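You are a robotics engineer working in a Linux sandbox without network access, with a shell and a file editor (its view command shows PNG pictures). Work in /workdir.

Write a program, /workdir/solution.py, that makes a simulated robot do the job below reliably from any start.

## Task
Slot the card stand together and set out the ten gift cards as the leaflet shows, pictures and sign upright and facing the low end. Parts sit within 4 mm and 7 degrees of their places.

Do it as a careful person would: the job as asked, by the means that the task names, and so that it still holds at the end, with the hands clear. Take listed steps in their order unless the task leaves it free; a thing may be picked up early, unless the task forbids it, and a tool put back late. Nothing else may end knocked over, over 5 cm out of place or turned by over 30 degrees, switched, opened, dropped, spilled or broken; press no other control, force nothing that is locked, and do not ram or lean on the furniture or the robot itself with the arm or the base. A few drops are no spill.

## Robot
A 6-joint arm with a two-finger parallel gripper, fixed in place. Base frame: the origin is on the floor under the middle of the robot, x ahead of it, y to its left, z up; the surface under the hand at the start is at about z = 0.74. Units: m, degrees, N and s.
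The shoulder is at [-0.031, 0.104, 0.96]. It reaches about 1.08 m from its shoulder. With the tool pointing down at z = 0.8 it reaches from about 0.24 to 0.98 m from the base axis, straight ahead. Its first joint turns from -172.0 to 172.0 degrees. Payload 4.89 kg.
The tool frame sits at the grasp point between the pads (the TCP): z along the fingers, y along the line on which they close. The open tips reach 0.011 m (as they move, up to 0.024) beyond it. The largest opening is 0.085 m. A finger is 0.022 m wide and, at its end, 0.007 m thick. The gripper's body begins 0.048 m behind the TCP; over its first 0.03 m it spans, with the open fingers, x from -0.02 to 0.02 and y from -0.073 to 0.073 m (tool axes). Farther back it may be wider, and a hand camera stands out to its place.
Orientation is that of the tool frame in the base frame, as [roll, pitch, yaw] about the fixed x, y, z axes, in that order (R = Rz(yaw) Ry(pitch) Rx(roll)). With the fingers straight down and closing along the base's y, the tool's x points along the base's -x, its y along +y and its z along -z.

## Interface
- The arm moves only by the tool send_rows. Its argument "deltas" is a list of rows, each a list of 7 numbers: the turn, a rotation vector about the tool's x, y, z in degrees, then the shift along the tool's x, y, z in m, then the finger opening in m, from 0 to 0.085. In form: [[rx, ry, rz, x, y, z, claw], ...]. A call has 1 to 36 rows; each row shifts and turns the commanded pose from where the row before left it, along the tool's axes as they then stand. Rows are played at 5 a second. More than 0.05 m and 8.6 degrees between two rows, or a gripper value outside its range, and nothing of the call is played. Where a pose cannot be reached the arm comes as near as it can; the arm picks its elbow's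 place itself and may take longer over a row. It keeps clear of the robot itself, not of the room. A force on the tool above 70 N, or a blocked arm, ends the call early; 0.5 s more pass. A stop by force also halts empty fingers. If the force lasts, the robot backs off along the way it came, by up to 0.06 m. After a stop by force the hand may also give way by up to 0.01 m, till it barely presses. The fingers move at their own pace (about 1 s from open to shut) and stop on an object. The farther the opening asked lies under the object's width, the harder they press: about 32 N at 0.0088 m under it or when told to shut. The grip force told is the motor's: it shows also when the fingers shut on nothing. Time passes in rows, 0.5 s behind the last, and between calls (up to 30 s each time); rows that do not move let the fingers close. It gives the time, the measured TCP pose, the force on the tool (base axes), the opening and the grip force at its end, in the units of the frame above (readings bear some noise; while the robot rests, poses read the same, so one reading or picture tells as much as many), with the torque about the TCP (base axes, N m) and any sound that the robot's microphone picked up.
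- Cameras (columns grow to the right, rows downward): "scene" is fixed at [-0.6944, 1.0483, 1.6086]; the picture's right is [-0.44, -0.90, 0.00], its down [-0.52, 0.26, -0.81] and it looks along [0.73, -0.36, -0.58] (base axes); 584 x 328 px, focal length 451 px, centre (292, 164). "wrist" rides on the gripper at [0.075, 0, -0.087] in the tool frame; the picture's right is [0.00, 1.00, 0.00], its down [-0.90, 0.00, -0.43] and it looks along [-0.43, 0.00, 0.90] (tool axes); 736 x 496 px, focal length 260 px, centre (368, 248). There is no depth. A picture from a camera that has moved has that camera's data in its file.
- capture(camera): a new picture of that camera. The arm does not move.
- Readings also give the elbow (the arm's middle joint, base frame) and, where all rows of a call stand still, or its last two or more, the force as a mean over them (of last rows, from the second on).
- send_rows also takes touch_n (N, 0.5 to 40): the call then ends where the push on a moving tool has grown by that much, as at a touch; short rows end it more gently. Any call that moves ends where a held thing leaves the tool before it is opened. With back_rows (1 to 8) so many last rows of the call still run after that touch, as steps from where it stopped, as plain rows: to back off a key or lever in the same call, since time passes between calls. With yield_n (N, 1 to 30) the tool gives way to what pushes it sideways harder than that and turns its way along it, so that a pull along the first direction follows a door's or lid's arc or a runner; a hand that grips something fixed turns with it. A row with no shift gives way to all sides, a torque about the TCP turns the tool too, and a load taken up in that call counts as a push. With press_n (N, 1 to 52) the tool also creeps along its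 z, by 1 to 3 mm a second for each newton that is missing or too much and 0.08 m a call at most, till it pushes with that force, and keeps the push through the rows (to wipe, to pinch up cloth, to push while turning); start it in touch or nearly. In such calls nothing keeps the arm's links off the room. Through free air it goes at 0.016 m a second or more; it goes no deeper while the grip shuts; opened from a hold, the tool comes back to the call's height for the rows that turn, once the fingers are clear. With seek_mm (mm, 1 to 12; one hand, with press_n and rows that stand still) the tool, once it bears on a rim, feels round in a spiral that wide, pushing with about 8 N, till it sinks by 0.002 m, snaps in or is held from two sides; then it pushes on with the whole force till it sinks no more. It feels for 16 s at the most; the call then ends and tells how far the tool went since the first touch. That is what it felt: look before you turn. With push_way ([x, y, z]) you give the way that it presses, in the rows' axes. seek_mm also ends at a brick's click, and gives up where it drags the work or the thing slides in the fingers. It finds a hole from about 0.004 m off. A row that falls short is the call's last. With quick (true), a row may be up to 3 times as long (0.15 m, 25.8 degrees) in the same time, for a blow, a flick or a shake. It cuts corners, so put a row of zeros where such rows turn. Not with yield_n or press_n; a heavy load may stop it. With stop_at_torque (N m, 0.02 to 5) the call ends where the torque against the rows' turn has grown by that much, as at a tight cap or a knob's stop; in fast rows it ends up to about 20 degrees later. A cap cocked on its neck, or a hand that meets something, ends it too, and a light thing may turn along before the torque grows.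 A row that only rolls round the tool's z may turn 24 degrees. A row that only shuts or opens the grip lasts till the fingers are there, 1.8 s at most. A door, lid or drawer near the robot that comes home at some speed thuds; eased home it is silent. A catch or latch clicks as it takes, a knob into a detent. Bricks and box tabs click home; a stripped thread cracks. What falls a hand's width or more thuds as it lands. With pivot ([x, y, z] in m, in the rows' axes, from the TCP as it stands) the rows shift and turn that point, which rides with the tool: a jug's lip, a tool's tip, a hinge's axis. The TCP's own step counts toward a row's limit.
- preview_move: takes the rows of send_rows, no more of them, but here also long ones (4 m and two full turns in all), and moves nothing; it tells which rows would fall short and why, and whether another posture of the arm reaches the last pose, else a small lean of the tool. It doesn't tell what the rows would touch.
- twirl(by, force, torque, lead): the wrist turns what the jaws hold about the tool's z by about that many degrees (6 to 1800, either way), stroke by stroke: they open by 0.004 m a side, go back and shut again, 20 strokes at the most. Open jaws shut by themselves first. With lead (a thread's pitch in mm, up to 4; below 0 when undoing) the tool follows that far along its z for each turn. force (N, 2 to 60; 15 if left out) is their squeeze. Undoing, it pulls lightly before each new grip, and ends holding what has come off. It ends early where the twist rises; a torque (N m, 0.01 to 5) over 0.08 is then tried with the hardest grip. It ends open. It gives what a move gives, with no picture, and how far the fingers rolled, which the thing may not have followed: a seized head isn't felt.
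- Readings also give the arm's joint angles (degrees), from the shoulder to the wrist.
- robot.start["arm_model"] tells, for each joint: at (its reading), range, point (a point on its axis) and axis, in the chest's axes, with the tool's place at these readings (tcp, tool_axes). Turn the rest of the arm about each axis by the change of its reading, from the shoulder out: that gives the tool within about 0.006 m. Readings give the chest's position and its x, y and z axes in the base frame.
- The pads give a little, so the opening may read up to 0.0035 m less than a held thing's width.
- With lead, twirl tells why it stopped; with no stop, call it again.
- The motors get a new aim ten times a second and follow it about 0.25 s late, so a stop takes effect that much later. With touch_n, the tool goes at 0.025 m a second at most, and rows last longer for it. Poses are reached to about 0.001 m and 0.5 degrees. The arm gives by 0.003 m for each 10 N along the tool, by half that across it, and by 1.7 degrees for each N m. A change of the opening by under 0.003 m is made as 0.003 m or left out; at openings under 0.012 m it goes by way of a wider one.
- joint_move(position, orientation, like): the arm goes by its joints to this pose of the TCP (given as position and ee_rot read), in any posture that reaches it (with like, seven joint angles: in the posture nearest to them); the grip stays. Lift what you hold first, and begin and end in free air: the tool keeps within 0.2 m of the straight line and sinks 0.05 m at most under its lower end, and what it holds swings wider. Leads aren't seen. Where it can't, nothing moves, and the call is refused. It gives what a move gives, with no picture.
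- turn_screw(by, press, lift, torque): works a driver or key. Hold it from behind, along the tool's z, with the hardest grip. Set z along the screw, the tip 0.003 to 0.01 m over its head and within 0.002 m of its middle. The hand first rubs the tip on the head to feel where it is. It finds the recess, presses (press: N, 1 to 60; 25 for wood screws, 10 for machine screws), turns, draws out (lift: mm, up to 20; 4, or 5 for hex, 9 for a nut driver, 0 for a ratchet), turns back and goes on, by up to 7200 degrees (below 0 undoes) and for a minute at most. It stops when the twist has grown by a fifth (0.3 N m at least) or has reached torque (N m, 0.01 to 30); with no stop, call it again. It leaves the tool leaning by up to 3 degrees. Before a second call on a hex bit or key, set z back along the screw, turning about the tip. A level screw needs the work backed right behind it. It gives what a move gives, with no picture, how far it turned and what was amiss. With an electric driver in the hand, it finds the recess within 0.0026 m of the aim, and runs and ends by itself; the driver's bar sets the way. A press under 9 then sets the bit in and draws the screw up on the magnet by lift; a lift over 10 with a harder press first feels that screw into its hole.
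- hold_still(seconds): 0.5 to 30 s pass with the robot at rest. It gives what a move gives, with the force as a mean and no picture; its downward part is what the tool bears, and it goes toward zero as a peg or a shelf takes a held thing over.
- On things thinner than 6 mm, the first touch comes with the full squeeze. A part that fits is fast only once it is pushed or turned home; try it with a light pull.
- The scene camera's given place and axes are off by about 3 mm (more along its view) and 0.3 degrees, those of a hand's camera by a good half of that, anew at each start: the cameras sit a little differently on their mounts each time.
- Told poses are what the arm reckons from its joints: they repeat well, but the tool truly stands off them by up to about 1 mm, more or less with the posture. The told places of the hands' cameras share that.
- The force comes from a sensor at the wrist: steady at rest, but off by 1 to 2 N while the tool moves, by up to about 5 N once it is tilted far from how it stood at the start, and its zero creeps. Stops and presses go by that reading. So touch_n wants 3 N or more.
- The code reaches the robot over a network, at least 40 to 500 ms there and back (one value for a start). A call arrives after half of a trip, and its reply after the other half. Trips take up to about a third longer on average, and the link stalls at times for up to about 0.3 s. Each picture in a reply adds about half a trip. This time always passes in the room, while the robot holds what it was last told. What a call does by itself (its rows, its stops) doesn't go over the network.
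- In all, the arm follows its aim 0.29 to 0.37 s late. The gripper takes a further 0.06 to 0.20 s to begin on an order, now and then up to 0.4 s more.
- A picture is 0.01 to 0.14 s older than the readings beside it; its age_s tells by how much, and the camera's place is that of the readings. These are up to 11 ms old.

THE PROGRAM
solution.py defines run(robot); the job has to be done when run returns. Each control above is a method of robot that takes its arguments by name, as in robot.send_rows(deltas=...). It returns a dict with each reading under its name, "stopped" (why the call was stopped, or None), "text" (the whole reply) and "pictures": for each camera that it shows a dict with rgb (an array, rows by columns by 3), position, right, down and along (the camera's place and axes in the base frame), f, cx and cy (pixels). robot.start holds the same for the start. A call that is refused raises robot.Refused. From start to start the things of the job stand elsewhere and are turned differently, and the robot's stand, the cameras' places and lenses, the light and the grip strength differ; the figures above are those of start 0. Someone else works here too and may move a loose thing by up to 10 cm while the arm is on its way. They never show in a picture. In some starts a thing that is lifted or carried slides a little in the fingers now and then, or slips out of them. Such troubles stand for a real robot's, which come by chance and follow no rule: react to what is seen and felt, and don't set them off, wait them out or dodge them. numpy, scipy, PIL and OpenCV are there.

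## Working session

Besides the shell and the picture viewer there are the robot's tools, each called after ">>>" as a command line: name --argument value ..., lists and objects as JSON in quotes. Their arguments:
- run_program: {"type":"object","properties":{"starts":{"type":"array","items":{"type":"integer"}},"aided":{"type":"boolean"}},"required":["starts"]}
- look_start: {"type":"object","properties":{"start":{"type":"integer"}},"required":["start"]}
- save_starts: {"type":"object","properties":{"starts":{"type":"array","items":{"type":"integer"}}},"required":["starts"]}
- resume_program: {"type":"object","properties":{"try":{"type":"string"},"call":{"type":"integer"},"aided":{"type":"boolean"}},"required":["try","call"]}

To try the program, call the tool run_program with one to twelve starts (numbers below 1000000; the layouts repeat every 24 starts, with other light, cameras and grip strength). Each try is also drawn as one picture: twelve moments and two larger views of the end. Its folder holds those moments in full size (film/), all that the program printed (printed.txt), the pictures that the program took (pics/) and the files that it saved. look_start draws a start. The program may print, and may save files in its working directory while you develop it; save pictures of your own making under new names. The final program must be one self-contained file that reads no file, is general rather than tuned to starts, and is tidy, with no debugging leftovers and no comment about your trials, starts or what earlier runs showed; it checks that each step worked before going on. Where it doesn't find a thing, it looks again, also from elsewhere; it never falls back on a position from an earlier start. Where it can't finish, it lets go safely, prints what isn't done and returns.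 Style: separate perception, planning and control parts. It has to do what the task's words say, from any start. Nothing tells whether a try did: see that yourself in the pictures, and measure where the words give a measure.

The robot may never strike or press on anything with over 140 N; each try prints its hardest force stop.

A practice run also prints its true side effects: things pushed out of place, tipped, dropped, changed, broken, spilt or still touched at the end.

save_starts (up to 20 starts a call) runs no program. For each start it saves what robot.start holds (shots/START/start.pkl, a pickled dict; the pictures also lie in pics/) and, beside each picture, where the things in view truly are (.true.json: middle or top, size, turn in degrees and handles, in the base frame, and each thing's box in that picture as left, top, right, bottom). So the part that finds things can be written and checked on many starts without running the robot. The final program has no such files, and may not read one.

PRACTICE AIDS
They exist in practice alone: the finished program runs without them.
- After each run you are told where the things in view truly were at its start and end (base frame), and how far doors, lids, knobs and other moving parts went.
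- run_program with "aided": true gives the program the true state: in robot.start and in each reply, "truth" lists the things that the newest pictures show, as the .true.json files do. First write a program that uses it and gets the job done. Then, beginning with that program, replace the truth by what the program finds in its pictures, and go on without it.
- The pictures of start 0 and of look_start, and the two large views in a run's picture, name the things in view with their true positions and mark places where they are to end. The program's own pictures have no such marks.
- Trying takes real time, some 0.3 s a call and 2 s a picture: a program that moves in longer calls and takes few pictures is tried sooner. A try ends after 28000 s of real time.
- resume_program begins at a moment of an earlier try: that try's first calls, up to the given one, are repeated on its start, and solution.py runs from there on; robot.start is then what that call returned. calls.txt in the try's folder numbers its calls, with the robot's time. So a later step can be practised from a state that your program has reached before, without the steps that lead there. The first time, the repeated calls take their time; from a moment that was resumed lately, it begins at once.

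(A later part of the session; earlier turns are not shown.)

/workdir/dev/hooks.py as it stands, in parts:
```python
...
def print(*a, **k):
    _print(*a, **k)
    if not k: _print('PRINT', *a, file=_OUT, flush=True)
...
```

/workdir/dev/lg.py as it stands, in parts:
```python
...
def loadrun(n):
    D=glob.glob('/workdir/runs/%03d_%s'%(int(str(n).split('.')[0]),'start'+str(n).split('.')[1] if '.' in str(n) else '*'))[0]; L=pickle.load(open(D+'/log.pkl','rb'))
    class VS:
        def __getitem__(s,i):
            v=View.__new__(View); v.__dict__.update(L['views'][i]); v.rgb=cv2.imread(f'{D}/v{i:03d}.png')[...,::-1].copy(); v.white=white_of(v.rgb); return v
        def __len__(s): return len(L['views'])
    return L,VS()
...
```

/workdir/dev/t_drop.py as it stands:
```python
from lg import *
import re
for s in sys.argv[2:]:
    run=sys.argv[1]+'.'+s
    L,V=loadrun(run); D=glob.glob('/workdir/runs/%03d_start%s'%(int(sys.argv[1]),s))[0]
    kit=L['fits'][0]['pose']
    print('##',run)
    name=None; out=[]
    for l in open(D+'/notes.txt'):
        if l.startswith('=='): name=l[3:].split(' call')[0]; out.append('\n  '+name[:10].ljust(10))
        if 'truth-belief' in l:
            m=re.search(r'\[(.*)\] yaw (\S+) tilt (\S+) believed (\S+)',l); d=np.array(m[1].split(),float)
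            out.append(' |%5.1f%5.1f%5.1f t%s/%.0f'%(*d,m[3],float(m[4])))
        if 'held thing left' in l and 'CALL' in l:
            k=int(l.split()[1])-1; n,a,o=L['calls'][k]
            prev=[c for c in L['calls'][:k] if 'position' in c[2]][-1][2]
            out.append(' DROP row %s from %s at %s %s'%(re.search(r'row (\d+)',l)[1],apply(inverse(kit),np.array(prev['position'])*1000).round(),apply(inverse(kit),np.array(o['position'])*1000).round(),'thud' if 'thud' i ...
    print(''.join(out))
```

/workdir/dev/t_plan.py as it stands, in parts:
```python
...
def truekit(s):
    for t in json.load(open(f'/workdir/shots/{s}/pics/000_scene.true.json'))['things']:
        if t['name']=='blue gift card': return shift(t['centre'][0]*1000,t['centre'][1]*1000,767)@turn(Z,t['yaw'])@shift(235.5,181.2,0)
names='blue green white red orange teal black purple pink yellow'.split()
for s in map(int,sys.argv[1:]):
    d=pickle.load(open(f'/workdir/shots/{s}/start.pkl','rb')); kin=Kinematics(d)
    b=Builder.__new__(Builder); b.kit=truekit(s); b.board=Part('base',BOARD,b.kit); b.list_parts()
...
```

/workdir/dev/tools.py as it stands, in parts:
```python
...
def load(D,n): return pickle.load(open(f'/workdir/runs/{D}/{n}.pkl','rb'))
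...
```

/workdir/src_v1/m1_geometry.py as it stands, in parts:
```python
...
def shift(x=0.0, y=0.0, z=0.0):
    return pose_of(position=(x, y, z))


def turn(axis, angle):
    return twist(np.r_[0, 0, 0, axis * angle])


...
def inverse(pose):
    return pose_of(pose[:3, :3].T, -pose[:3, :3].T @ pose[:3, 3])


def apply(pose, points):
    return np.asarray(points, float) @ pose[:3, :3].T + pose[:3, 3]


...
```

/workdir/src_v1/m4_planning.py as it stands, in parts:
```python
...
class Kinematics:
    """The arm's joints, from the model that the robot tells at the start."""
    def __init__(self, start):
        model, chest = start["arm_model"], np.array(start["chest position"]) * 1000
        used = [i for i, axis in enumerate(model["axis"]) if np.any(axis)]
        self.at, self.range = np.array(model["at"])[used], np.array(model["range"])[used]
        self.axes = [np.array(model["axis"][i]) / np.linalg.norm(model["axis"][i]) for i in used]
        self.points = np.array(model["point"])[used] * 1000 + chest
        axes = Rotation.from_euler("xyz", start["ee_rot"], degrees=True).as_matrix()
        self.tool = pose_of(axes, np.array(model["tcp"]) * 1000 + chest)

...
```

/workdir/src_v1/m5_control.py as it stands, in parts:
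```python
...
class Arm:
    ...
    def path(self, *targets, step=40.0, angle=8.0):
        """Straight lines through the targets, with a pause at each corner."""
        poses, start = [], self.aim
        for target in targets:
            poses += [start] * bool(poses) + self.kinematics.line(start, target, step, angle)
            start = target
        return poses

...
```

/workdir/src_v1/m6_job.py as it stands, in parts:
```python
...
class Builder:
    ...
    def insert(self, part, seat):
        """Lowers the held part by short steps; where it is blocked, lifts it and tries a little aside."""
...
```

View /workdir/view/a.png

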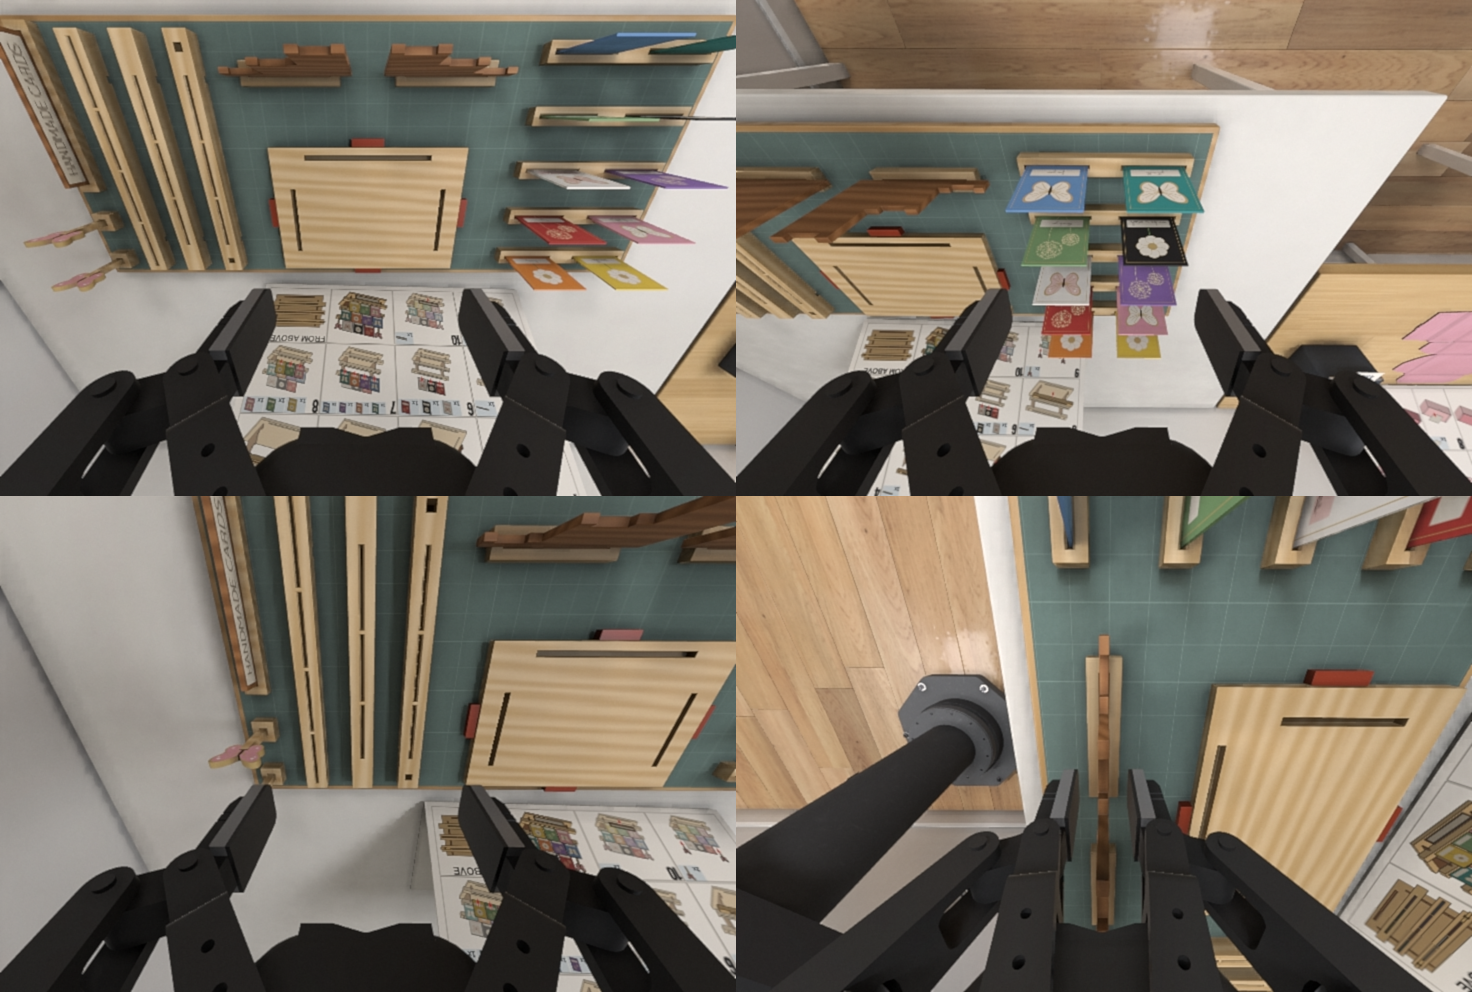

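```bash
cd /workdir/dev; python3 t_drop.py 17 0 1 2 4 8 9 | cut -c1-220
```

```text
## 17.0

  left side  |  1.7 -1.1 -8.8 t5/0 | -0.4 -0.8 -9.2 t5/0 | -0.3 -0.7 -9.9 t5/0
  right side |  0.6  1.3 -0.3 t0/0 |  0.7  0.9 -0.5 t0/0 |  1.1  0.6 -0.7 t0/0
  left butte
  right butt
  sign      
  red card   | -0.8 -1.1 -0.4 t6/6 | -0.9 -0.5 -0.7 t0/0 | -0.7 -0.5 -3.8 t2/2
  black card | -0.1 -0.8 -0.8 t6/6 | -1.1 -0.1 -0.5 t0/0 | -0.7 -0.3 -1.0 t2/2
  white card | -1.0 -0.9 -1.3 t6/6 | -1.1 -0.6 -0.6 t0/0 | -0.9 -0.4 -3.2 t2/2
  blue card  | -0.1 -0.5 -0.6 t6/6 | -0.4 -0.8 -0.9 t0/0 | -0.6 -0.7 -0.8 t2/2
  purple car DROP row 6 from [-335.  -50.   86.] at [-335.  -47.  108.] 
  orange car DROP row 7 from [-229.   74.   86.] at [-229.   77.  108.] 
## 17.1

  left side  | -0.7 -0.9  0.4 t0/0 | -1.1 -0.6 -0.0 t0/0 | -0.7 -0.4  0.4 t0/0
  right side |  0.6  0.5  0.5 t0/0 |  0.4  0.3  0.1 t0/0 |  1.6 -0.1  0.5 t0/0
  left butte
  right butt
  sign      
  red card   | -1.1 -0.5  0.5 t5/5 | -0.9 -0.2  0.3 t0/0 | -1.8 -0.2  1.1 t2/2
  black card | -0.7 -0.0  1.3 t6/6 | -1.0  0.2  0.5 t0/0 | -1.2 -0.2  0.9 t1/1
  white card | -1.2 -0.6  1.0 t6/6 | -0.9  0.5  0.6 t0/0 | -1.2 -0.1  1.0 t2/2
  blue card  | -0.8  0.4 -9.3 t5/6 | -0.7  0.2 -9.0 t0/0 | -0.8  0.1 -8.5 t1/2
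  purple car DROP row 7 from [-337.  -50.   85.] at [-336.  -47.  108.] 
  orange car | -0.8 -0.0  0.6 t6/6 | -0.4 -0.1  0.8 t0/0 | -0.4 -0.2  0.6 t1/2
## 17.2

  left side  |  0.5  0.7 -0.1 t0/0 | -0.2  0.7  0.2 t0/0 |  0.1  1.0  0.5 t0/0
  right side | -0.0  0.2  0.2 t0/0 | -0.0  0.3  0.9 t0/0 |  0.1 -0.5  0.3 t0/0
  left butte
  right butt
  sign      
  red card   | -0.1  0.1  1.1 t5/5 |  0.0  0.6  0.5 t0/0 DROP row 9 from [ -1. -40. 158.] at [-191.   -0.  120.] 
  black card | -0.0  0.7  1.2 t5/5 |  0.3  0.2  0.6 t0/0 | -0.3 -0.2  0.1 t2/2
  white card | -0.7  0.1  0.2 t6/6 | -0.6  0.5  0.4 t0/0 | -1.0  0.2  1.2 t2/2
  blue card  |  0.1  0.1 -0.3 t6/6 | -0.6  0.7 -0.2 t1/0 | -0.2 -0.2  0.1 t2/2
  purple car | -0.1  0.2  0.3 t6/6 | -0.1  0.8  0.2 t0/0 |  0.2  0.8  1.1 t2/2
  orange car | -0.4  0.6  0.3 t6/6 | -0.5  0.3 -6.0 t0/0 | -0.6  0.4 -6.1 t2/2
## 17.4

  left side  |  0.3  1.0 -0.1 t0/0 |  0.3  0.3 -0.3 t0/0 |  0.7  0.5 -0.4 t0/0
  right side | -0.4 -0.3  0.6 t0/1 | -0.2 -0.7 -0.1 t0/0 | -0.2 -0.3  0.5 t0/0
  left butte
  right butt
  sign      
  red card   |  0.9 -0.3  0.6 t5/4 |  0.2 -0.0  0.5 t0/0 |  0.1  0.2  0.6 t2/2
  black card | -0.7  0.1 -0.1 t5/5 | -0.6 -0.2  0.3 t0/0 DROP row 19 from [ -2. -41. 159.] at [-335. -118.  118.] 
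  white card |  0.5  0.6  0.1 t6/6 | -0.2  0.1  0.1 t0/0 |  0.6  0.3  1.1 t2/2
  blue card  |  0.8  0.1 -0.0 t6/6 |  0.1  0.3  0.5 t0/0 |  0.4 -0.4  0.2 t2/2
  purple car | -0.1  0.5  0.2 t6/6 |  0.2  0.6  0.6 t0/0 |  0.8  0.4  0.9 t1/1
  orange car |  0.9  0.3  0.3 t6/6 |  1.0  0.7  0.5 t0/0 |  0.9 -0.2 -1.5 t2/2
## 17.8

  left side  |  1.1  0.1 -2.8 t0/0 |  0.6 -0.4 -2.0 t0/0 |  1.2 -0.3 -1.9 t0/0
  right side | -1.1 -0.3 -1.7 t0/1 |  0.7 -0.1 -3.5 t4/0 |  0.6 -0.2 -2.7 t4/0
  left butte
  right butt
  sign      
  red card   |  1.6 -0.2 -1.8 t5/5 |  1.6  0.1 -1.8 t0/0 |  1.0 -0.1 -2.3 t2/2
  black card |  0.8  0.5 -2.2 t6/6 |  1.4  0.3 -2.0 t0/0 |  0.9  0.3 -2.7 t2/2
  white card |  0.6 -0.1 -2.5 t6/6 |  1.4 -0.2 -2.0 t0/0 |  0.6 -0.1 -2.0 t2/2
  blue card  |  1.0  0.6 -2.1 t6/6 |  0.7 -0.5 -1.9 t0/0 |  0.7  0.0 -2.6 t2/2
  purple car |  0.8  0.1 -1.9 t6/6 |  1.2 -0.1 -1.4 t0/0 |  1.0  0.4 -2.6 t2/2
  orange car |  0.3  0.2 -2.3 t6/6 |  0.8 -0.4 -1.6 t0/0 |  0.0 -0.1 -1.4 t2/2
## 17.9

  left side  |  0.4  0.8 -0.2 t0/0 |  0.3  0.6 -0.1 t0/0 |  0.5  1.1  0.3 t0/0
  right side |  0.1 -1.0  0.9 t0/0 |  0.1 -1.4  1.1 t0/0 |  0.6 -1.3  0.8 t0/0
  left butte
  right butt
  sign      
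  red card   | -0.2  1.2  0.6 t5/5 DROP row 6 from [-234.   15.  109.] at [-129.   -9.  130.] 
  black card | -0.7  0.7  0.7 t5/5 | -0.2  1.3  1.2 t0/0 | -0.9  1.2  1.5 t2/2
  white card | -0.1  1.1  1.0 t6/6 | -0.2  1.0  0.6 t0/0 | -0.4  0.7  0.9 t2/2
  blue card  | -0.6  1.1  0.9 t6/6 |  0.2  1.0  1.0 t0/0 | -1.1  1.5  0.6 t1/1
  purple car | -0.7  0.6  0.9 t6/6 | -0.2  0.4  0.9 t0/0 DROP row 17 from [  1. -38. 156.] at [-334.  -53.  110.] 
  orange car | -0.3  1.3  1.3 t6/6 |  0.1  1.0  0.6 t0/0 | -0.5  0.8  0.9 t1/2
```

```bash
cd /workdir; python3 - <<'E'
import cv2,numpy as np
ims=[cv2.resize(cv2.imread(f'shots/{i}/pics/000_wrist.png'),None,fx=.5,fy=.5,interpolation=cv2.INTER_AREA) for i in range(0,24,2)]
ims=[cv2.resize(i,(368,248)) for i in ims]
cv2.imwrite('view/a.png',np.vstack([np.hstack(ims[k:k+4]) for k in (0,4,8)]))
E
```

```text
(no output)
```

View /workdir/view/a.png

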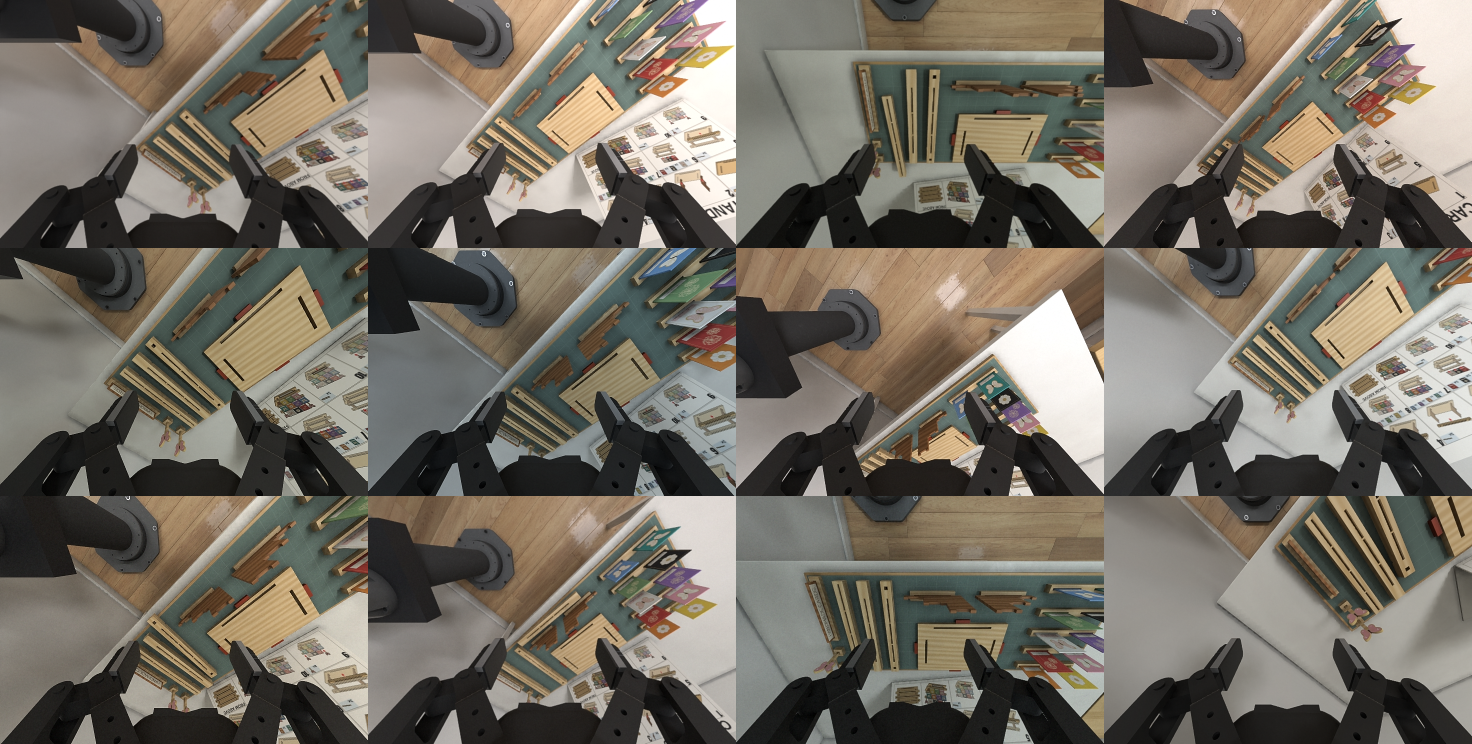

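```bash
cd /workdir; sed -n '/== socket rail/,/three slot rail call 118/p' runs/016_start0/notes.txt | cut -c1-175 | sed 's/  */ /g'
```

```text
== socket rail call 52
 fit#28 socket rail v[19] d=[ 0.02 0.2 0.42 0.04 -0.03 0. ] sup=0.92 [(220, 238), (9, 9), (0, 0)]
grasp [ 0. 0. 11.83 180. 0. 0. ] 38.0
gripped 23.900000000000002 32.2 [ 0.7 -0.6 0.1]
 fit#29 socket rail v[20] d=[ 0.18 -0.06 0.1 0.04 -0.08 0.17] sup=1.00 [(215, 215), (11, 11), (0, 0)]
 truth-belief [ 0.47 0.02 -0.83] yaw 179.9 tilt 0 believed 0.1
 fit#30 socket rail v[21] d=[ 0. 0.03 0.01 0. -0.01 0.01] sup=0.75 [(162, 215), (11, 11), (0, 0)]
 truth-belief [-1.13 -1.06 -0.38] yaw 179.9 tilt 8 believed 8.1
 fit#31 BOARD v[21] d=[0.02 0.08 0.4 0.01 0.03 0.08] sup=1.00 [(111, 111), (57, 57), (0, 0)]
 fit#32 SIDE v[21] d=[ 0.13 0.01 0.01 0.07 0.01 -0.01] sup=0.88 [(17, 17), (4, 4), (7, 8)]
 fit#33 SIDE v[21] d=[ 0.13 -0.19 0. 0.01 0.02 0.02] sup=0.85 [(53, 62), (18, 21), (29, 32)]
 feel 62 [ 0.22 0.61 5.4 0.14 -0.05 -0.06] aim [0.01 0.72 5.25] F [-0.36 -0.64 -0.4 ] T [0.06 0.08 0.02]
 feel 63 [ 0.15 0.19 3.94 0.14 -0.05 -0.06] aim [0.01 0.52 3.75] F [-0.64 0.07 -0.3 ] T [-0.03 0.03 -0. ]
 feel 64 [-0.06 0.02 1.24 0.14 -0.05 -0.06] aim [0.01 0.22 1.25] F [-0.28 -0. -0.7 ] T [-0.01 0.09 0.02]
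 feel 65 [ 0.03 -0.03 0.34 0.14 -0.15 -0.05] aim [ 0.01 -0.19 -1.15] F [-0.21 -0.06 3.2 ] T [-0.06 0.09 0.03]
 fit#34 socket rail v[22] d=[ 0.36 -0.36 -0.18 -0.17 0.23 -0.01] sup=0.85 [(204, 239), (9, 9), (0, 0)]
released socket rail [ 0.36 -0.36 -0.17 -0.27 0.23 -0.01] True
 truth-belief [-0.88 -0.93 -0.31] yaw 179.9 tilt 0 believed 0.3
== four slot rail call 69
 fit#35 four slot rail v[23] d=[ 0.06 -0.21 0.13 -0.04 0.09 0. ] sup=0.81 [(213, 263), (8, 8), (0, 0)]
grasp [ 0. 0. 16.83 180. 0. 0. ] 38.0
gripped 23.900000000000002 31.6 [ 0.2 -0.9 0.3]
 fit#36 four slot rail v[24] d=[-0.91 0.07 -0.06 -0.04 0.07 0.15] sup=0.93 [(208, 224), (9, 9), (0, 0)]
 truth-belief [-0.96 1.12 0.09] yaw -0.0 tilt 0 believed 0.3
 fit#37 four slot rail v[25] d=[ 0.01 -0.13 0.17 0.06 -0.1 -0.01] sup=0.77 [(174, 225), (9, 9), (0, 0)]
 truth-belief [-0.87 -0.69 -0.59] yaw 0.1 tilt 8 believed 8.0
 fit#38 BOARD v[25] d=[ 0.09 0.08 -0.4 0. 0.03 -0.02] sup=0.98 [(151, 151), (43, 44), (0, 0)]
 fit#39 SIDE v[25] d=[ 0.07 0.03 0.02 -0.07 0. -0. ] sup=0.00 [(4, 4), (3, 3), (4, 5)]
 fit#40 SIDE v[25] d=[-0.12 -0.06 0.06 -0.15 0.02 0.02] sup=0.72 [(46, 59), (13, 18), (47, 57)]
 feel 81 [-0.28 0.76 5.63 0.01 -0.16 0.26] aim [0.04 0.73 5.2 ] F [ 0.78 0.35 -0.2 ] T [0.09 0.11 0.02]
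 feel 82 [-0.21 0.62 4.14 0.01 -0.16 0.26] aim [0.04 0.53 3.8 ] F [0.64 0.64 0.1 ] T [0.03 0.1 0.01]
 feel 83 [ 0.08 0.14 1.98 -0.09 -0.16 0.26] aim [0.04 0.23 1.3 ] F [0.28 0.85 1.9 ] T [ 0.09 -0.09 0.03]
 feel 84 [-0.06 -0.01 1.7 0.01 -0.16 0.26] aim [ 0.04 -0.17 -1.2 ] F [0.49 0.22 7.5 ] T [ 0.01 -0.06 0.03]
 feel 85 [-0.21 0.76 3.03 0.51 0.34 0.19] aim [ 0.04 -0.37 -3. ] F [-0.22 0.52 11.1 ] T [0.24 0.16 0.01]
 feel 86 [ 0.2 -0.77 0.49 -0.29 0.14 0.22] aim [ 0.54 -0.27 -1.6 ] F [ 1.27 -1.26 6.5 ] T [-0.14 0.07 -0. ]
 fit#41 four slot rail v[26] d=[ 0.29 -1.24 0.02 -0.05 0.11 0.12] sup=0.62 [(161, 258), (8, 8), (0, 0)]
released four slot rail [ 0.29 -1.24 0.02 -0.15 0.07 0.12] True
 truth-belief [-0.12 -0.64 -0.01] yaw -0.2 tilt 0 believed 0.1
== three slot rail call 90
 fit#42 three slot rail v[27] d=[ 0.25 0.09 0.6 0.01 0.02 -0.01] sup=0.91 [(214, 234), (9, 9), (0, 0)]
grasp [ 0. 0. 16.83 180. 0. 0. ] 38.0
gripped 23.900000000000002 31.4 [-0.7 -0.6 3.7]
 fit#43 three slot rail v[28] d=[ 0.19 0.03 -0.23 0.01 0.03 -0.04] sup=1.00 [(213, 214), (11, 11), (0, 0)]
 truth-belief [ 0.19 -0.96 -0.74] yaw 179.9 tilt 0 believed 0.1
 fit#44 three slot rail v[29] d=[-0.15 0.03 -0.99 -0.01 0.69 0.11] sup=0.27 [(199, 217), (3, 11), (0, 0)]
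 truth-belief [-0.18 -0.92 -1.86] yaw 179.8 tilt 8 believed 8.3
 fit#45 BOARD v[29] d=[-0.2 0.08 -0.26 0.02 0.01 -0.03] sup=1.00 [(98, 98), (14, 14), (0, 0)]
 fit#46 SIDE v[29] d=[-0.11 0.06 0.03 -0.04 0. -0. ] sup=0.00 [(4, 4), (1, 2), (2, 6)]
 fit#47 SIDE v[29] d=[-0.28 -0.07 0.01 0.11 0. 0.05] sup=0.62 [(20, 32), (8, 12), (73, 88)]
 feel 100 [0.18 0.96 6.01 0.07 0.11 0.19] aim [-0.04 0.77 5.24] F [-0. -1.27 2.1 ] T [0.07 0.17 0.08]
 feel 101 [0.09 1.09 5.19 0.17 0.2 0.07] aim [-0.02 0.57 3.74] F [ 0.49 -1.34 3.9 ] T [0.1 0.21 0.04]
 feel 102 [-0.52 1.52 5.04 0.47 0.1 0.09] aim [0.03 0.07 0.44] F [-0.22 -0.76 7.9 ] T [0.18 0.16 0.01]
 feel 103 [ 0.29 1.76 5.02 0.57 -0. 0.11] aim [0.53 0.07 0.35] F [ 0.48 -1.89 10.3 ] T [0.29 0.16 0.03]
 feel 104 [-0.6 1.1 5.11 0.47 -0.1 0.12] aim [-0.47 0.07 0.34] F [ 0.42 -0.69 8.6 ] T [0.14 0.11 0.03]
 feel 105 [ 0.59 1.31 5.78 0.37 -0.28 0.25] aim [1.03 0.07 0.36] F [-0.78 0.24 10.1 ] T [ 0.01 -0.07 0.06]
 feel 106 [-0.91 0.9 4.93 0.37 -0.01 0.01] aim [-0.98 0.17 1.03] F [ 0.55 -2.81 9.71] T [ 0.08 0.06 -0.03]
 feel 107 [ 0.28 1.07 5.11 0.37 -0.21 0.04] aim [0.23 0.07 0.25] F [ 0.77 -2.88 8.81] T [0.11 0.03 0. ]
 feel 108 [-0.07 1.34 5.08 0.57 -0.21 0.04] aim [-0.27 0.07 0.44] F [ 0.42 -0.97 7.6 ] T [ 0.24 0.11 -0.01]
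 feel 109 [ 0.48 1.56 5.54 0.37 -0.38 0.26] aim [0.73 0.07 0.35] F [-0.22 -0.61 10.5 ] T [ 0.13 -0.04 0.06]
 feel 110 [-0.95 0.95 4.82 0.37 -0.11 0.02] aim [-0.77 0.07 0.83] F [ 0.84 -2.53 8.81] T [ 0.06 0.07 -0.03]
 feel 111 [ 0.45 1.67 5.52 0.27 -0.3 0.15] aim [1.54 0.07 0.17] F [-3.4 -1.1 9.9] T [ 0.07 -0.06 0.01]
 feel 112 [-1.19 1.16 4.79 0.37 -0.01 0.01] aim [-1.47 0.07 0.82] F [ 3.74 -2.46 8.71] T [ 0.16 0.16 -0.01]
 feel 113 [ 0.53 1.07 4.91 0.47 -0.1 0.12] aim [ 2.04 -0.03 0.07] F [-1.92 -2.45 9.5 ] T [0.17 0.08 0.02]
 feel 114 [-1.27 0.72 4.65 0.37 -0.21 0.04] aim [-1.96 0.07 0.21] F [ 3.67 -2.39 9.21] T [ 0.13 -0. 0.01]
 fit#48 three slot rail v[30] d=[-0.47 -3.18 3.65 0.41 -0.05 0.09] sup=0.98 [(229, 233), (9, 9), (0, 0)]
released three slot rail [-0.47 -3.17 3.66 0.29 -0.09 0.09] False
 truth-belief [-0.62 1.56 -0.29] yaw 179.8 tilt 15 believed 0.4
== three slot rail call 118
```

```bash
cd /workdir; for s in 1 3; do sed -n '/== socket rail/,/== red/p' runs/016_start$s/notes.txt | grep "==\|feel\|released\|grasp" | cut -c1-175 | sed 's/  */ /g' | sed 's/ T \[.*//'; done
```

```text
== socket rail call 72
grasp [ 0. 0. 11.83 180. 0. 0. ] 38.0
 feel 82 [ 0.4 1.63 9.71 0.28 0.08 -0.23] aim [0.02 0.79 5.26] F [-0.39 -0.29 8.3 ]
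 feel 83 [0.66 1.04 6.66 0.18 0.12 0.07] aim [0.02 0.69 4.96] F [-0.13 1.27 4.2 ]
 feel 84 [ 0.53 2.07 6.72 0.28 0.06 -0.33] aim [0.51 0.28 1.96] F [-0.39 -0.71 8.3 ]
 feel 85 [-0.33 1.52 6.71 0.38 0.1 -0.03] aim [-0.49 0.28 1.97] F [-0.12 1.13 5.9 ]
 feel 86 [ 1.3 1.71 6.57 0.38 0.08 -0.23] aim [1.01 0.28 1.96] F [ 0.03 -0.28 8.3 ]
 feel 87 [-0.82 1.46 6.82 0.38 0.09 -0.13] aim [-0.99 0.28 1.87] F [0.67 0.49 8.3 ]
 feel 88 [ 0.38 1.24 6.74 0.38 0.09 -0.13] aim [0.21 0.28 2.06] F [0.17 0.56 6.5 ]
 feel 89 [-0.28 0.91 2.84 0.08 -0.19 0.01] aim [-0.29 0.28 2.07] F [0.36 1.77 2. ]
 feel 90 [ 0.08 0.97 2.64 0.18 -0.21 -0.09] aim [-0.29 0.08 0.57] F [0.08 3.18 4.1 ]
 feel 91 [ 1. 1.44 2.27 0.28 -0.22 -0.19] aim [ 0.8 -0.32 -2.04] F [-0.54 1.69 6.7 ]
 feel 92 [-0.23 1.51 2.26 0.28 -0.11 -0.1 ] aim [-0.7 -0.32 -2.43] F [-0.19 1.91 6.2 ]
 feel 93 [ 2.03 1.64 2.13 0.28 -0.11 -0.1 ] aim [ 1.5 -0.32 -2.44] F [-0.68 1.84 6.8 ]
 feel 94 [-1.22 1.49 2.07 0.28 -0.11 -0.1 ] aim [-1.51 -0.32 -2.53] F [0.31 1.55 8.4 ]
 feel 95 [ 2.37 1.57 2.14 0.28 -0.01 -0.12] aim [ 1.99 -0.32 -2.64] F [-0.61 1.2 8.6 ]
 feel 96 [-2.02 1.26 2. 0.28 -0.01 -0.12] aim [-2.01 -0.33 -2.53] F [-0.33 2.05 6.3 ]
released socket rail [-0.18 0.58 2.57 0.11 1.05 -0.03] False
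== socket rail call 100
grasp [ 0. 0. 11.83 180. 0. 0. ] 38.0
 feel 110 [-0.07 1.2 6.81 0.08 0.19 0.47] aim [0.03 0.76 5.24] F [-0.34 1.49 4. ]
 feel 111 [0.08 1.84 7.02 0.28 0.14 0.07] aim [-0.05 0.26 2.04] F [-0.04 1.49 8.3 ]
 feel 112 [1. 1.42 6.67 0.18 0.15 0.17] aim [0.45 0.36 2.34] F [0.31 1.7 6.6 ]
 feel 113 [-0.28 0.62 3.35 -0.02 0.1 0.48] aim [-0.55 0.26 1.94] F [0.43 2.26 2.6 ]
 feel 114 [0.98 1.33 3.05 0.18 0.17 0.27] aim [ 0.97 -0.14 -1.35] F [0.45 1.28 6.6 ]
 feel 115 [-0.69 1.33 3.06 0.18 0.05 0.19] aim [-1.02 -0.24 -1.67] F [0.32 1.7 8.6 ]
 feel 116 [0.51 1.41 3.04 0.18 0.05 0.19] aim [ 0.28 -0.24 -1.66] F [0.39 0.64 8.1 ]
 feel 117 [-0.06 1.4 3.04 0.18 0.05 0.19] aim [-0.22 -0.24 -1.66] F [0.17 1.56 8.5 ]
 feel 118 [1.21 1.39 2.94 0.18 0.05 0.19] aim [ 0.78 -0.24 -1.65] F [0.32 1.28 8.1 ]
 feel 119 [-0.13 1.32 2.95 0.18 0.05 0.19] aim [-0.72 -0.24 -1.76] F [-0.11 1.28 9. ]
 feel 120 [2.06 1.25 2.95 0.18 0.07 0.29] aim [ 1.48 -0.24 -1.75] F [0.11 1.77 8.8 ]
 feel 121 [-1.26 1.16 2.88 0.18 0.05 0.19] aim [-1.52 -0.24 -1.77] F [0.1 1.63 8.6 ]
 feel 122 [2.49 1.24 2.85 0.18 0.05 0.19] aim [ 1.98 -0.24 -1.85] F [0.32 0.85 8.8 ]
 feel 123 [-1.54 1.32 2.96 0.18 0.05 0.19] aim [-2.02 -0.24 -1.87] F [0.53 1.77 8.5 ]
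released socket rail [-0.05 -1.22 3.02 0.01 1.83 1.39] False
== socket rail call 127
grasp [ 0. 0. 11.83 180. 0. 0. ] 38.0
 feel 137 [ 0.13 1.15 5.63 -0.07 -0.15 -0.13] aim [0.02 0.76 5.23] F [-0.21 1.06 0.7 ]
 feel 138 [ 0.34 1.48 5.08 0.13 -0.15 -0.13] aim [0.03 0.56 3.73] F [-0.7 2.55 2.4 ]
 feel 139 [-0.32 2.18 4.18 0.33 -0.03 -0.04] aim [-0.04 0.16 1.33] F [-0.41 3.96 4.8 ]
 feel 140 [ 0.45 2.18 2.16 0.33 0.26 -0.08] aim [-0.01 -0.04 -0.47] F [-0.69 4.39 5.2 ]
 feel 141 [ 0.95 2.11 2.07 0.43 0.26 -0.08] aim [ 0.51 -0.34 -2.47] F [-0.53 3.97 9.1 ]
 feel 142 [-0.51 1.82 0.19 0.33 -0.23 -0.01] aim [-0.49 -0.34 -2.58] F [-0.55 4.39 5.7 ]
released socket rail [ 0.13 1.55 -0.01 -0.01 0.04 -0.08] True
== four slot rail call 146
grasp [ 0. 0. 16.83 180. 0. 0. ] 38.0
 feel 158 [ 0.53 0.79 4.92 -0.06 -0.07 -0.01] aim [-0.04 0.72 5.22] F [0.35 0.36 0.4 ]
 feel 159 [ 0.17 0.79 4.41 -0.06 -0.07 -0.01] aim [-0.05 0.52 3.72] F [0.08 0.07 2. ]
 feel 160 [ 0.17 0.79 4.41 -0.06 -0.07 -0.01] aim [0.04 0.23 1.32] F [ 0.17 -0.55 7.1 ]
 feel 161 [ 0.17 1.71 4.19 0.24 -0.09 -0.11] aim [ 0.04 -0.07 -0.28] F [-0.6 1.08 10.2 ]
 feel 162 [ 0.67 1.71 3.89 0.14 -0.09 -0.11] aim [ 0.54 -0.07 -0.48] F [ 0.6 0.73 10.1 ]
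 feel 163 [-0.17 0.37 2.26 0.04 0.11 -0.14] aim [-0.46 -0.07 -0.78] F [0.17 0.44 7. ]
 feel 164 [ 1.3 0.89 1.98 0.24 0.13 -0.04] aim [ 1.03 -0.37 -2.38] F [-0.61 1.5 8.1 ]
 feel 165 [-0.76 0.4 -0.07 0.04 -0.09 -0.11] aim [-0.97 -0.37 -2.68] F [0.45 0.01 7.5 ]
released four slot rail [-0.18 -0.56 -0.15 -0.12 0.22 0.02] True
== three slot rail call 169
grasp [ 0. 0. 18.33 180. 0. 0. ] 38.0
== socket rail call 52
grasp [ 0. 0. 11.83 180. 0. 0. ] 38.0
 feel 63 [-0.18 0.7 5.13 -0.1 0.12 -0.07] aim [0.03 0.77 5.26] F [-0. -0.28 -0.2 ]
 feel 64 [ 0.04 0.35 4.17 -0.1 0.12 -0.07] aim [0.02 0.58 3.76] F [-0. -0.42 -0.2 ]
 feel 65 [ 0.11 0.2 1.56 -0.1 0.12 -0.07] aim [0.01 0.18 1.26] F [ 0.28 -0. -0.3 ]
 feel 66 [-0.06 -0.09 -0.01 -0.1 -0.08 -0.04] aim [ 0. -0.12 -1.15] F [-0.07 0.63 3.3 ]
released socket rail [-0.13 -0.1 0.23 -0.08 -0.16 0.09] True
== four slot rail call 70
grasp [ 0. 0. 16.83 180. 0. 0. ] 38.0
 feel 82 [0.13 0.64 4.62 0.17 0.07 0.19] aim [0.02 0.7 5.27] F [ 0.64 0.21 -0.1 ]
 feel 83 [-0.08 0.59 3.72 0.17 0.07 0.19] aim [0.02 0.5 3.77] F [ 0.64 0.35 -0.1 ]
 feel 84 [0.28 0.16 1.15 0.17 0.07 0.19] aim [0.01 0.2 1.27] F [ 0.21 -0.21 -0.3 ]
 feel 85 [-0.05 0.24 0.23 0.17 -0.03 0.2 ] aim [-0. -0.2 -1.23] F [0.56 0.28 3.4 ]
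released four slot rail [-0.34 -0.56 -0.42 -0.02 0.05 0.18] True
== three slot rail call 89
grasp [ 0. 0. 16.83 180. 0. 0. ] 38.0
 feel 101 [-0.24 0.62 5.14 -0.17 0.04 -0.08] aim [0. 0.78 5.26] F [-0.07 0.35 -0. ]
 feel 102 [-0.04 0.33 4.07 -0.17 -0.16 -0.05] aim [0.01 0.48 3.76] F [0. 0.28 0.8 ]
 feel 103 [-0.04 0.36 4.07 -0.07 -0.16 -0.05] aim [0.02 0.18 1.26] F [-0.08 -1.49 7.1 ]
 feel 104 [ 0.26 -0.1 0.49 -0.17 0.04 -0.08] aim [ 0.03 -0.12 -0.64] F [ 0.21 -0.78 3.8 ]
released three slot rail [ 0.21 -0.99 0.69 0.04 -0.08 -0.1 ] True
== red card call 108
```

```bash
cd /workdir; python3 - <<'E'
import pickle,numpy as np,json,sys
sys.path.insert(0,'dev')
from lg import *
d=pickle.load(open('shots/0/start.pkl','rb'))
print({k:np.round(v,3).tolist() for k,v in d['arm_model'].items() if not isinstance(v,str)})
def truekit(s):
    for t in json.load(open(f'/workdir/shots/{s}/pics/000_scene.true.json'))['things']:
        if t['name']=='blue gift card': return shift(t['centre'][0]*1000,t['centre'][1]*1000,767)@turn(Z,t['yaw'])@shift(235.5,181.2,0)
for s in range(24):
    d=pickle.load(open(f'shots/{s}/start.pkl','rb')); k=Kinematics(d)
    print(s,apply(inverse(truekit(s)),k.points[0]).round(),end='; ')
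print(json.load(open('shots/0/pics/000_scene.true.json'))['things'][0])
L,V=loadrun('16.3')
for n,a,o in L['calls'][265:272]: print(n,{k:v for k,v in a.items() if k!='deltas'},o.get('text','')[:330].replace('\n',' | '))
E
```

```text
Traceback (most recent call last):
  File "<stdin>", line 5, in <module>
numpy._core._exceptions._UFuncOutputCastingError: Cannot cast ufunc 'multiply' output from dtype('float64') to dtype('bool') with casting rule 'same_kind'
```

```bash
cd /workdir; python3 - <<'E'
import pickle,numpy as np,json,sys
sys.path.insert(0,'dev')
from lg import *
d=pickle.load(open('shots/0/start.pkl','rb'))
print(d['arm_model'])
def truekit(s):
    for t in json.load(open(f'/workdir/shots/{s}/pics/000_scene.true.json'))['things']:
        if t['name']=='blue gift card': return shift(t['centre'][0]*1000,t['centre'][1]*1000,767)@turn(Z,t['yaw'])@shift(235.5,181.2,0)
for s in range(24):
    d=pickle.load(open(f'shots/{s}/start.pkl','rb')); k=Kinematics(d)
    print(s,apply(inverse(truekit(s)),k.points[0]).round().astype(int).tolist(),end='; ')
print(json.load(open('shots/0/pics/000_scene.true.json'))['things'][0])
L,V=loadrun('16.3')
for n,a,o in L['calls'][268:271]: print(n,{k:v for k,v in a.items() if k!='deltas'},o.get('text','')[:400].replace('\n',' | '))
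E
tail -12 runs/016_start3/notes.txt | cut -c1-200
```

```text
{'at': [41.36, -7.99, 0.0, 116.89, 108.85, 89.97, 41.4], 'range': [[-170.0, 170.0], [-95.0, 112.0], [0.0, 0.0], [2.0, 164.0], [-66.0, 273.0], [-170.0, 170.0], [-175.0, 175.0]], 'point': [[0.06, 0.0, 0.0], [-0.0312, 0.1036, 0.0], [-0.0312, 0.1036, 0.0], [0.0111, -0.0338, 0.4209], [0.2894, 0.2113, 0.2939], [0.2055, 0.3066, 0.2939], [0.2805, 0.3727, 0.1938]], 'axis': [[0.0, 0.0, 1.0], [-0.6608, 0.7506, 0.0], [0.0, 0.0, 0.0], [-0.6608, 0.7506, 0.0], [0.6608, -0.7506, 0.0], [-0.7506, -0.6608, 0.0009], [-0.001, -0.0002, -1.0]], 'slides': [False, False, False, False, False, False, False], 'tcp': [0.2803, 0.3726, 0.0517], 'tool_axes': [[-1.0, 0.0008, 0.001], [0.0008, 1.0, -0.0002], [-0.001, -0.0002, -1.0]]}
0 [272, -652, 193]; 1 [222, -702, 193]; 2 [221, -652, 193]; 3 [172, -753, 193]; 4 [329, -634, 193]; 5 [322, -652, 193]; 6 [221, -652, 193]; 7 [172, -702, 193]; 8 [322, -652, 193]; 9 [172, -652, 193]; 10 [272, -652, 193]; 11 [271, -702, 193]; 12 [172, -753, 193]; 13 [322, -652, 193]; 14 [272, -702, 193]; 15 [271, -702, 193]; 16 [272, -603, 193]; 17 [329, -585, 193]; 18 [322, -652, 193]; 19 [279, -584, 193]; 20 [330, -634, 193]; 21 [322, -652, 193]; 22 [272, -603, 193]; 23 [272, -652, 193]; {'name': 'stepped side', 'centre': [0.15, 0.6, 0.814], 'size': [0.006, 0.14, 0.11], 'yaw': -135.0, 'tilt': 0, 'foot_top_z': [0.758, 0.869], 'box': [296, 164, 312, 223]}
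send_rows {} clock: 569.6 | position: [0.0918, 0.7505, 0.8885] | ee_rot: [-173.7, 0.0, -45.2] | wrist_force: [-0.2, -0.3, 0.1] | mean force: [-0.1, -0.36, 0.03] | torque: [0.05, -0.03, 0.0] | grip_width: 0.0199 | grip_force: 0.0 | joint angles: [78.4, 38.9, 0.0, 76.9, 121.1, 93.4, -56.6] | elbow: [0.107, 0.2629, 1.2911] | joints allow a turn about the tool's z of: [230.0, -110.0] | chest position: [0.0, -0.0001, 0.9601] | chest axes:
send_rows {'touch_n': 6} clock: 572.1 | position: [0.0937, 0.753, 0.8628] | ee_rot: [-173.7, 0.0, -45.2] | wrist_force: [-0.7, -0.8, 0.9] | mean force: [-1.92, -1.48, 7.37] | torque: [0.01, 0.03, 0.0] | grip_width: 0.0195 | grip_force: 0.1 | joint angles: [78.3, 40.9, 0.0, 77.7, 123.8, 93.5, -56.7] | elbow: [0.109, 0.2741, 1.2809] | joints allow a turn about the tool's z of: [230.0, -110.0] | chest position: [0.0, -0.0001, 0.9601] | chest axes: 
send_rows {} clock: 573.8 | position: [0.0942, 0.753, 0.8926] | ee_rot: [-173.7, 0.0, -45.2] | wrist_force: [0.0, -0.4, -0.5] | mean force: [0.16, -0.24, -0.29] | torque: [0.07, 0.01, 0.0] | grip_width: 0.0199 | grip_force: 0.1 | joint angles: [78.3, 39.0, 0.0, 76.1, 120.4, 93.4, -56.7] | elbow: [0.107, 0.263, 1.2899] | joints allow a turn about the tool's z of: [230.0, -110.0] | chest position: [0.0, -0.0001, 0.9601] | chest axes: [
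      fit#84 CARD v[60] d=[-0.21  0.29  0.16 -2.34 -0.13  0.15] sup=0.85 [(38, 38), (2, 2), (46, 54)]
released orange card [-0.21  0.29  0.16 -2.34 -0.13  0.15] True
      truth-belief [ 0.43 -0.12  0.95] yaw -0.2 tilt 2 believed 2.3
== teal card call 262
      fit#85 CARD v[61] d=[ 0.82  0.32 -0.01  7.4   0.26 -0.24] sup=0.55 [(14, 24), (1, 1), (26, 47)]
      fit#86 CARD v[62] d=[-0.54 -0.08 -0.01 -6.33 -0.06 -0.13] sup=0.79 [(37, 38), (2, 2), (45, 57)]
      fit#87 CARD v[63] d=[-0.3  -0.14  0.03  6.2  -0.09 -0.18] sup=0.53 [(15, 24), (1, 1), (25, 47)]
grasp [  0.     0.   101.03 180.     0.     0.  ] 20.2
   CALL 270 stopped: stopped in row 10: the force on the tool changed by as much as was asked; the commanded pose now lies on the row's line, as far along as the tool got []
PRINT the fingers met something at the teal card
PRINT STOP the fingers met something at the teal card
PRINT calls 273 views 66 real 653
```

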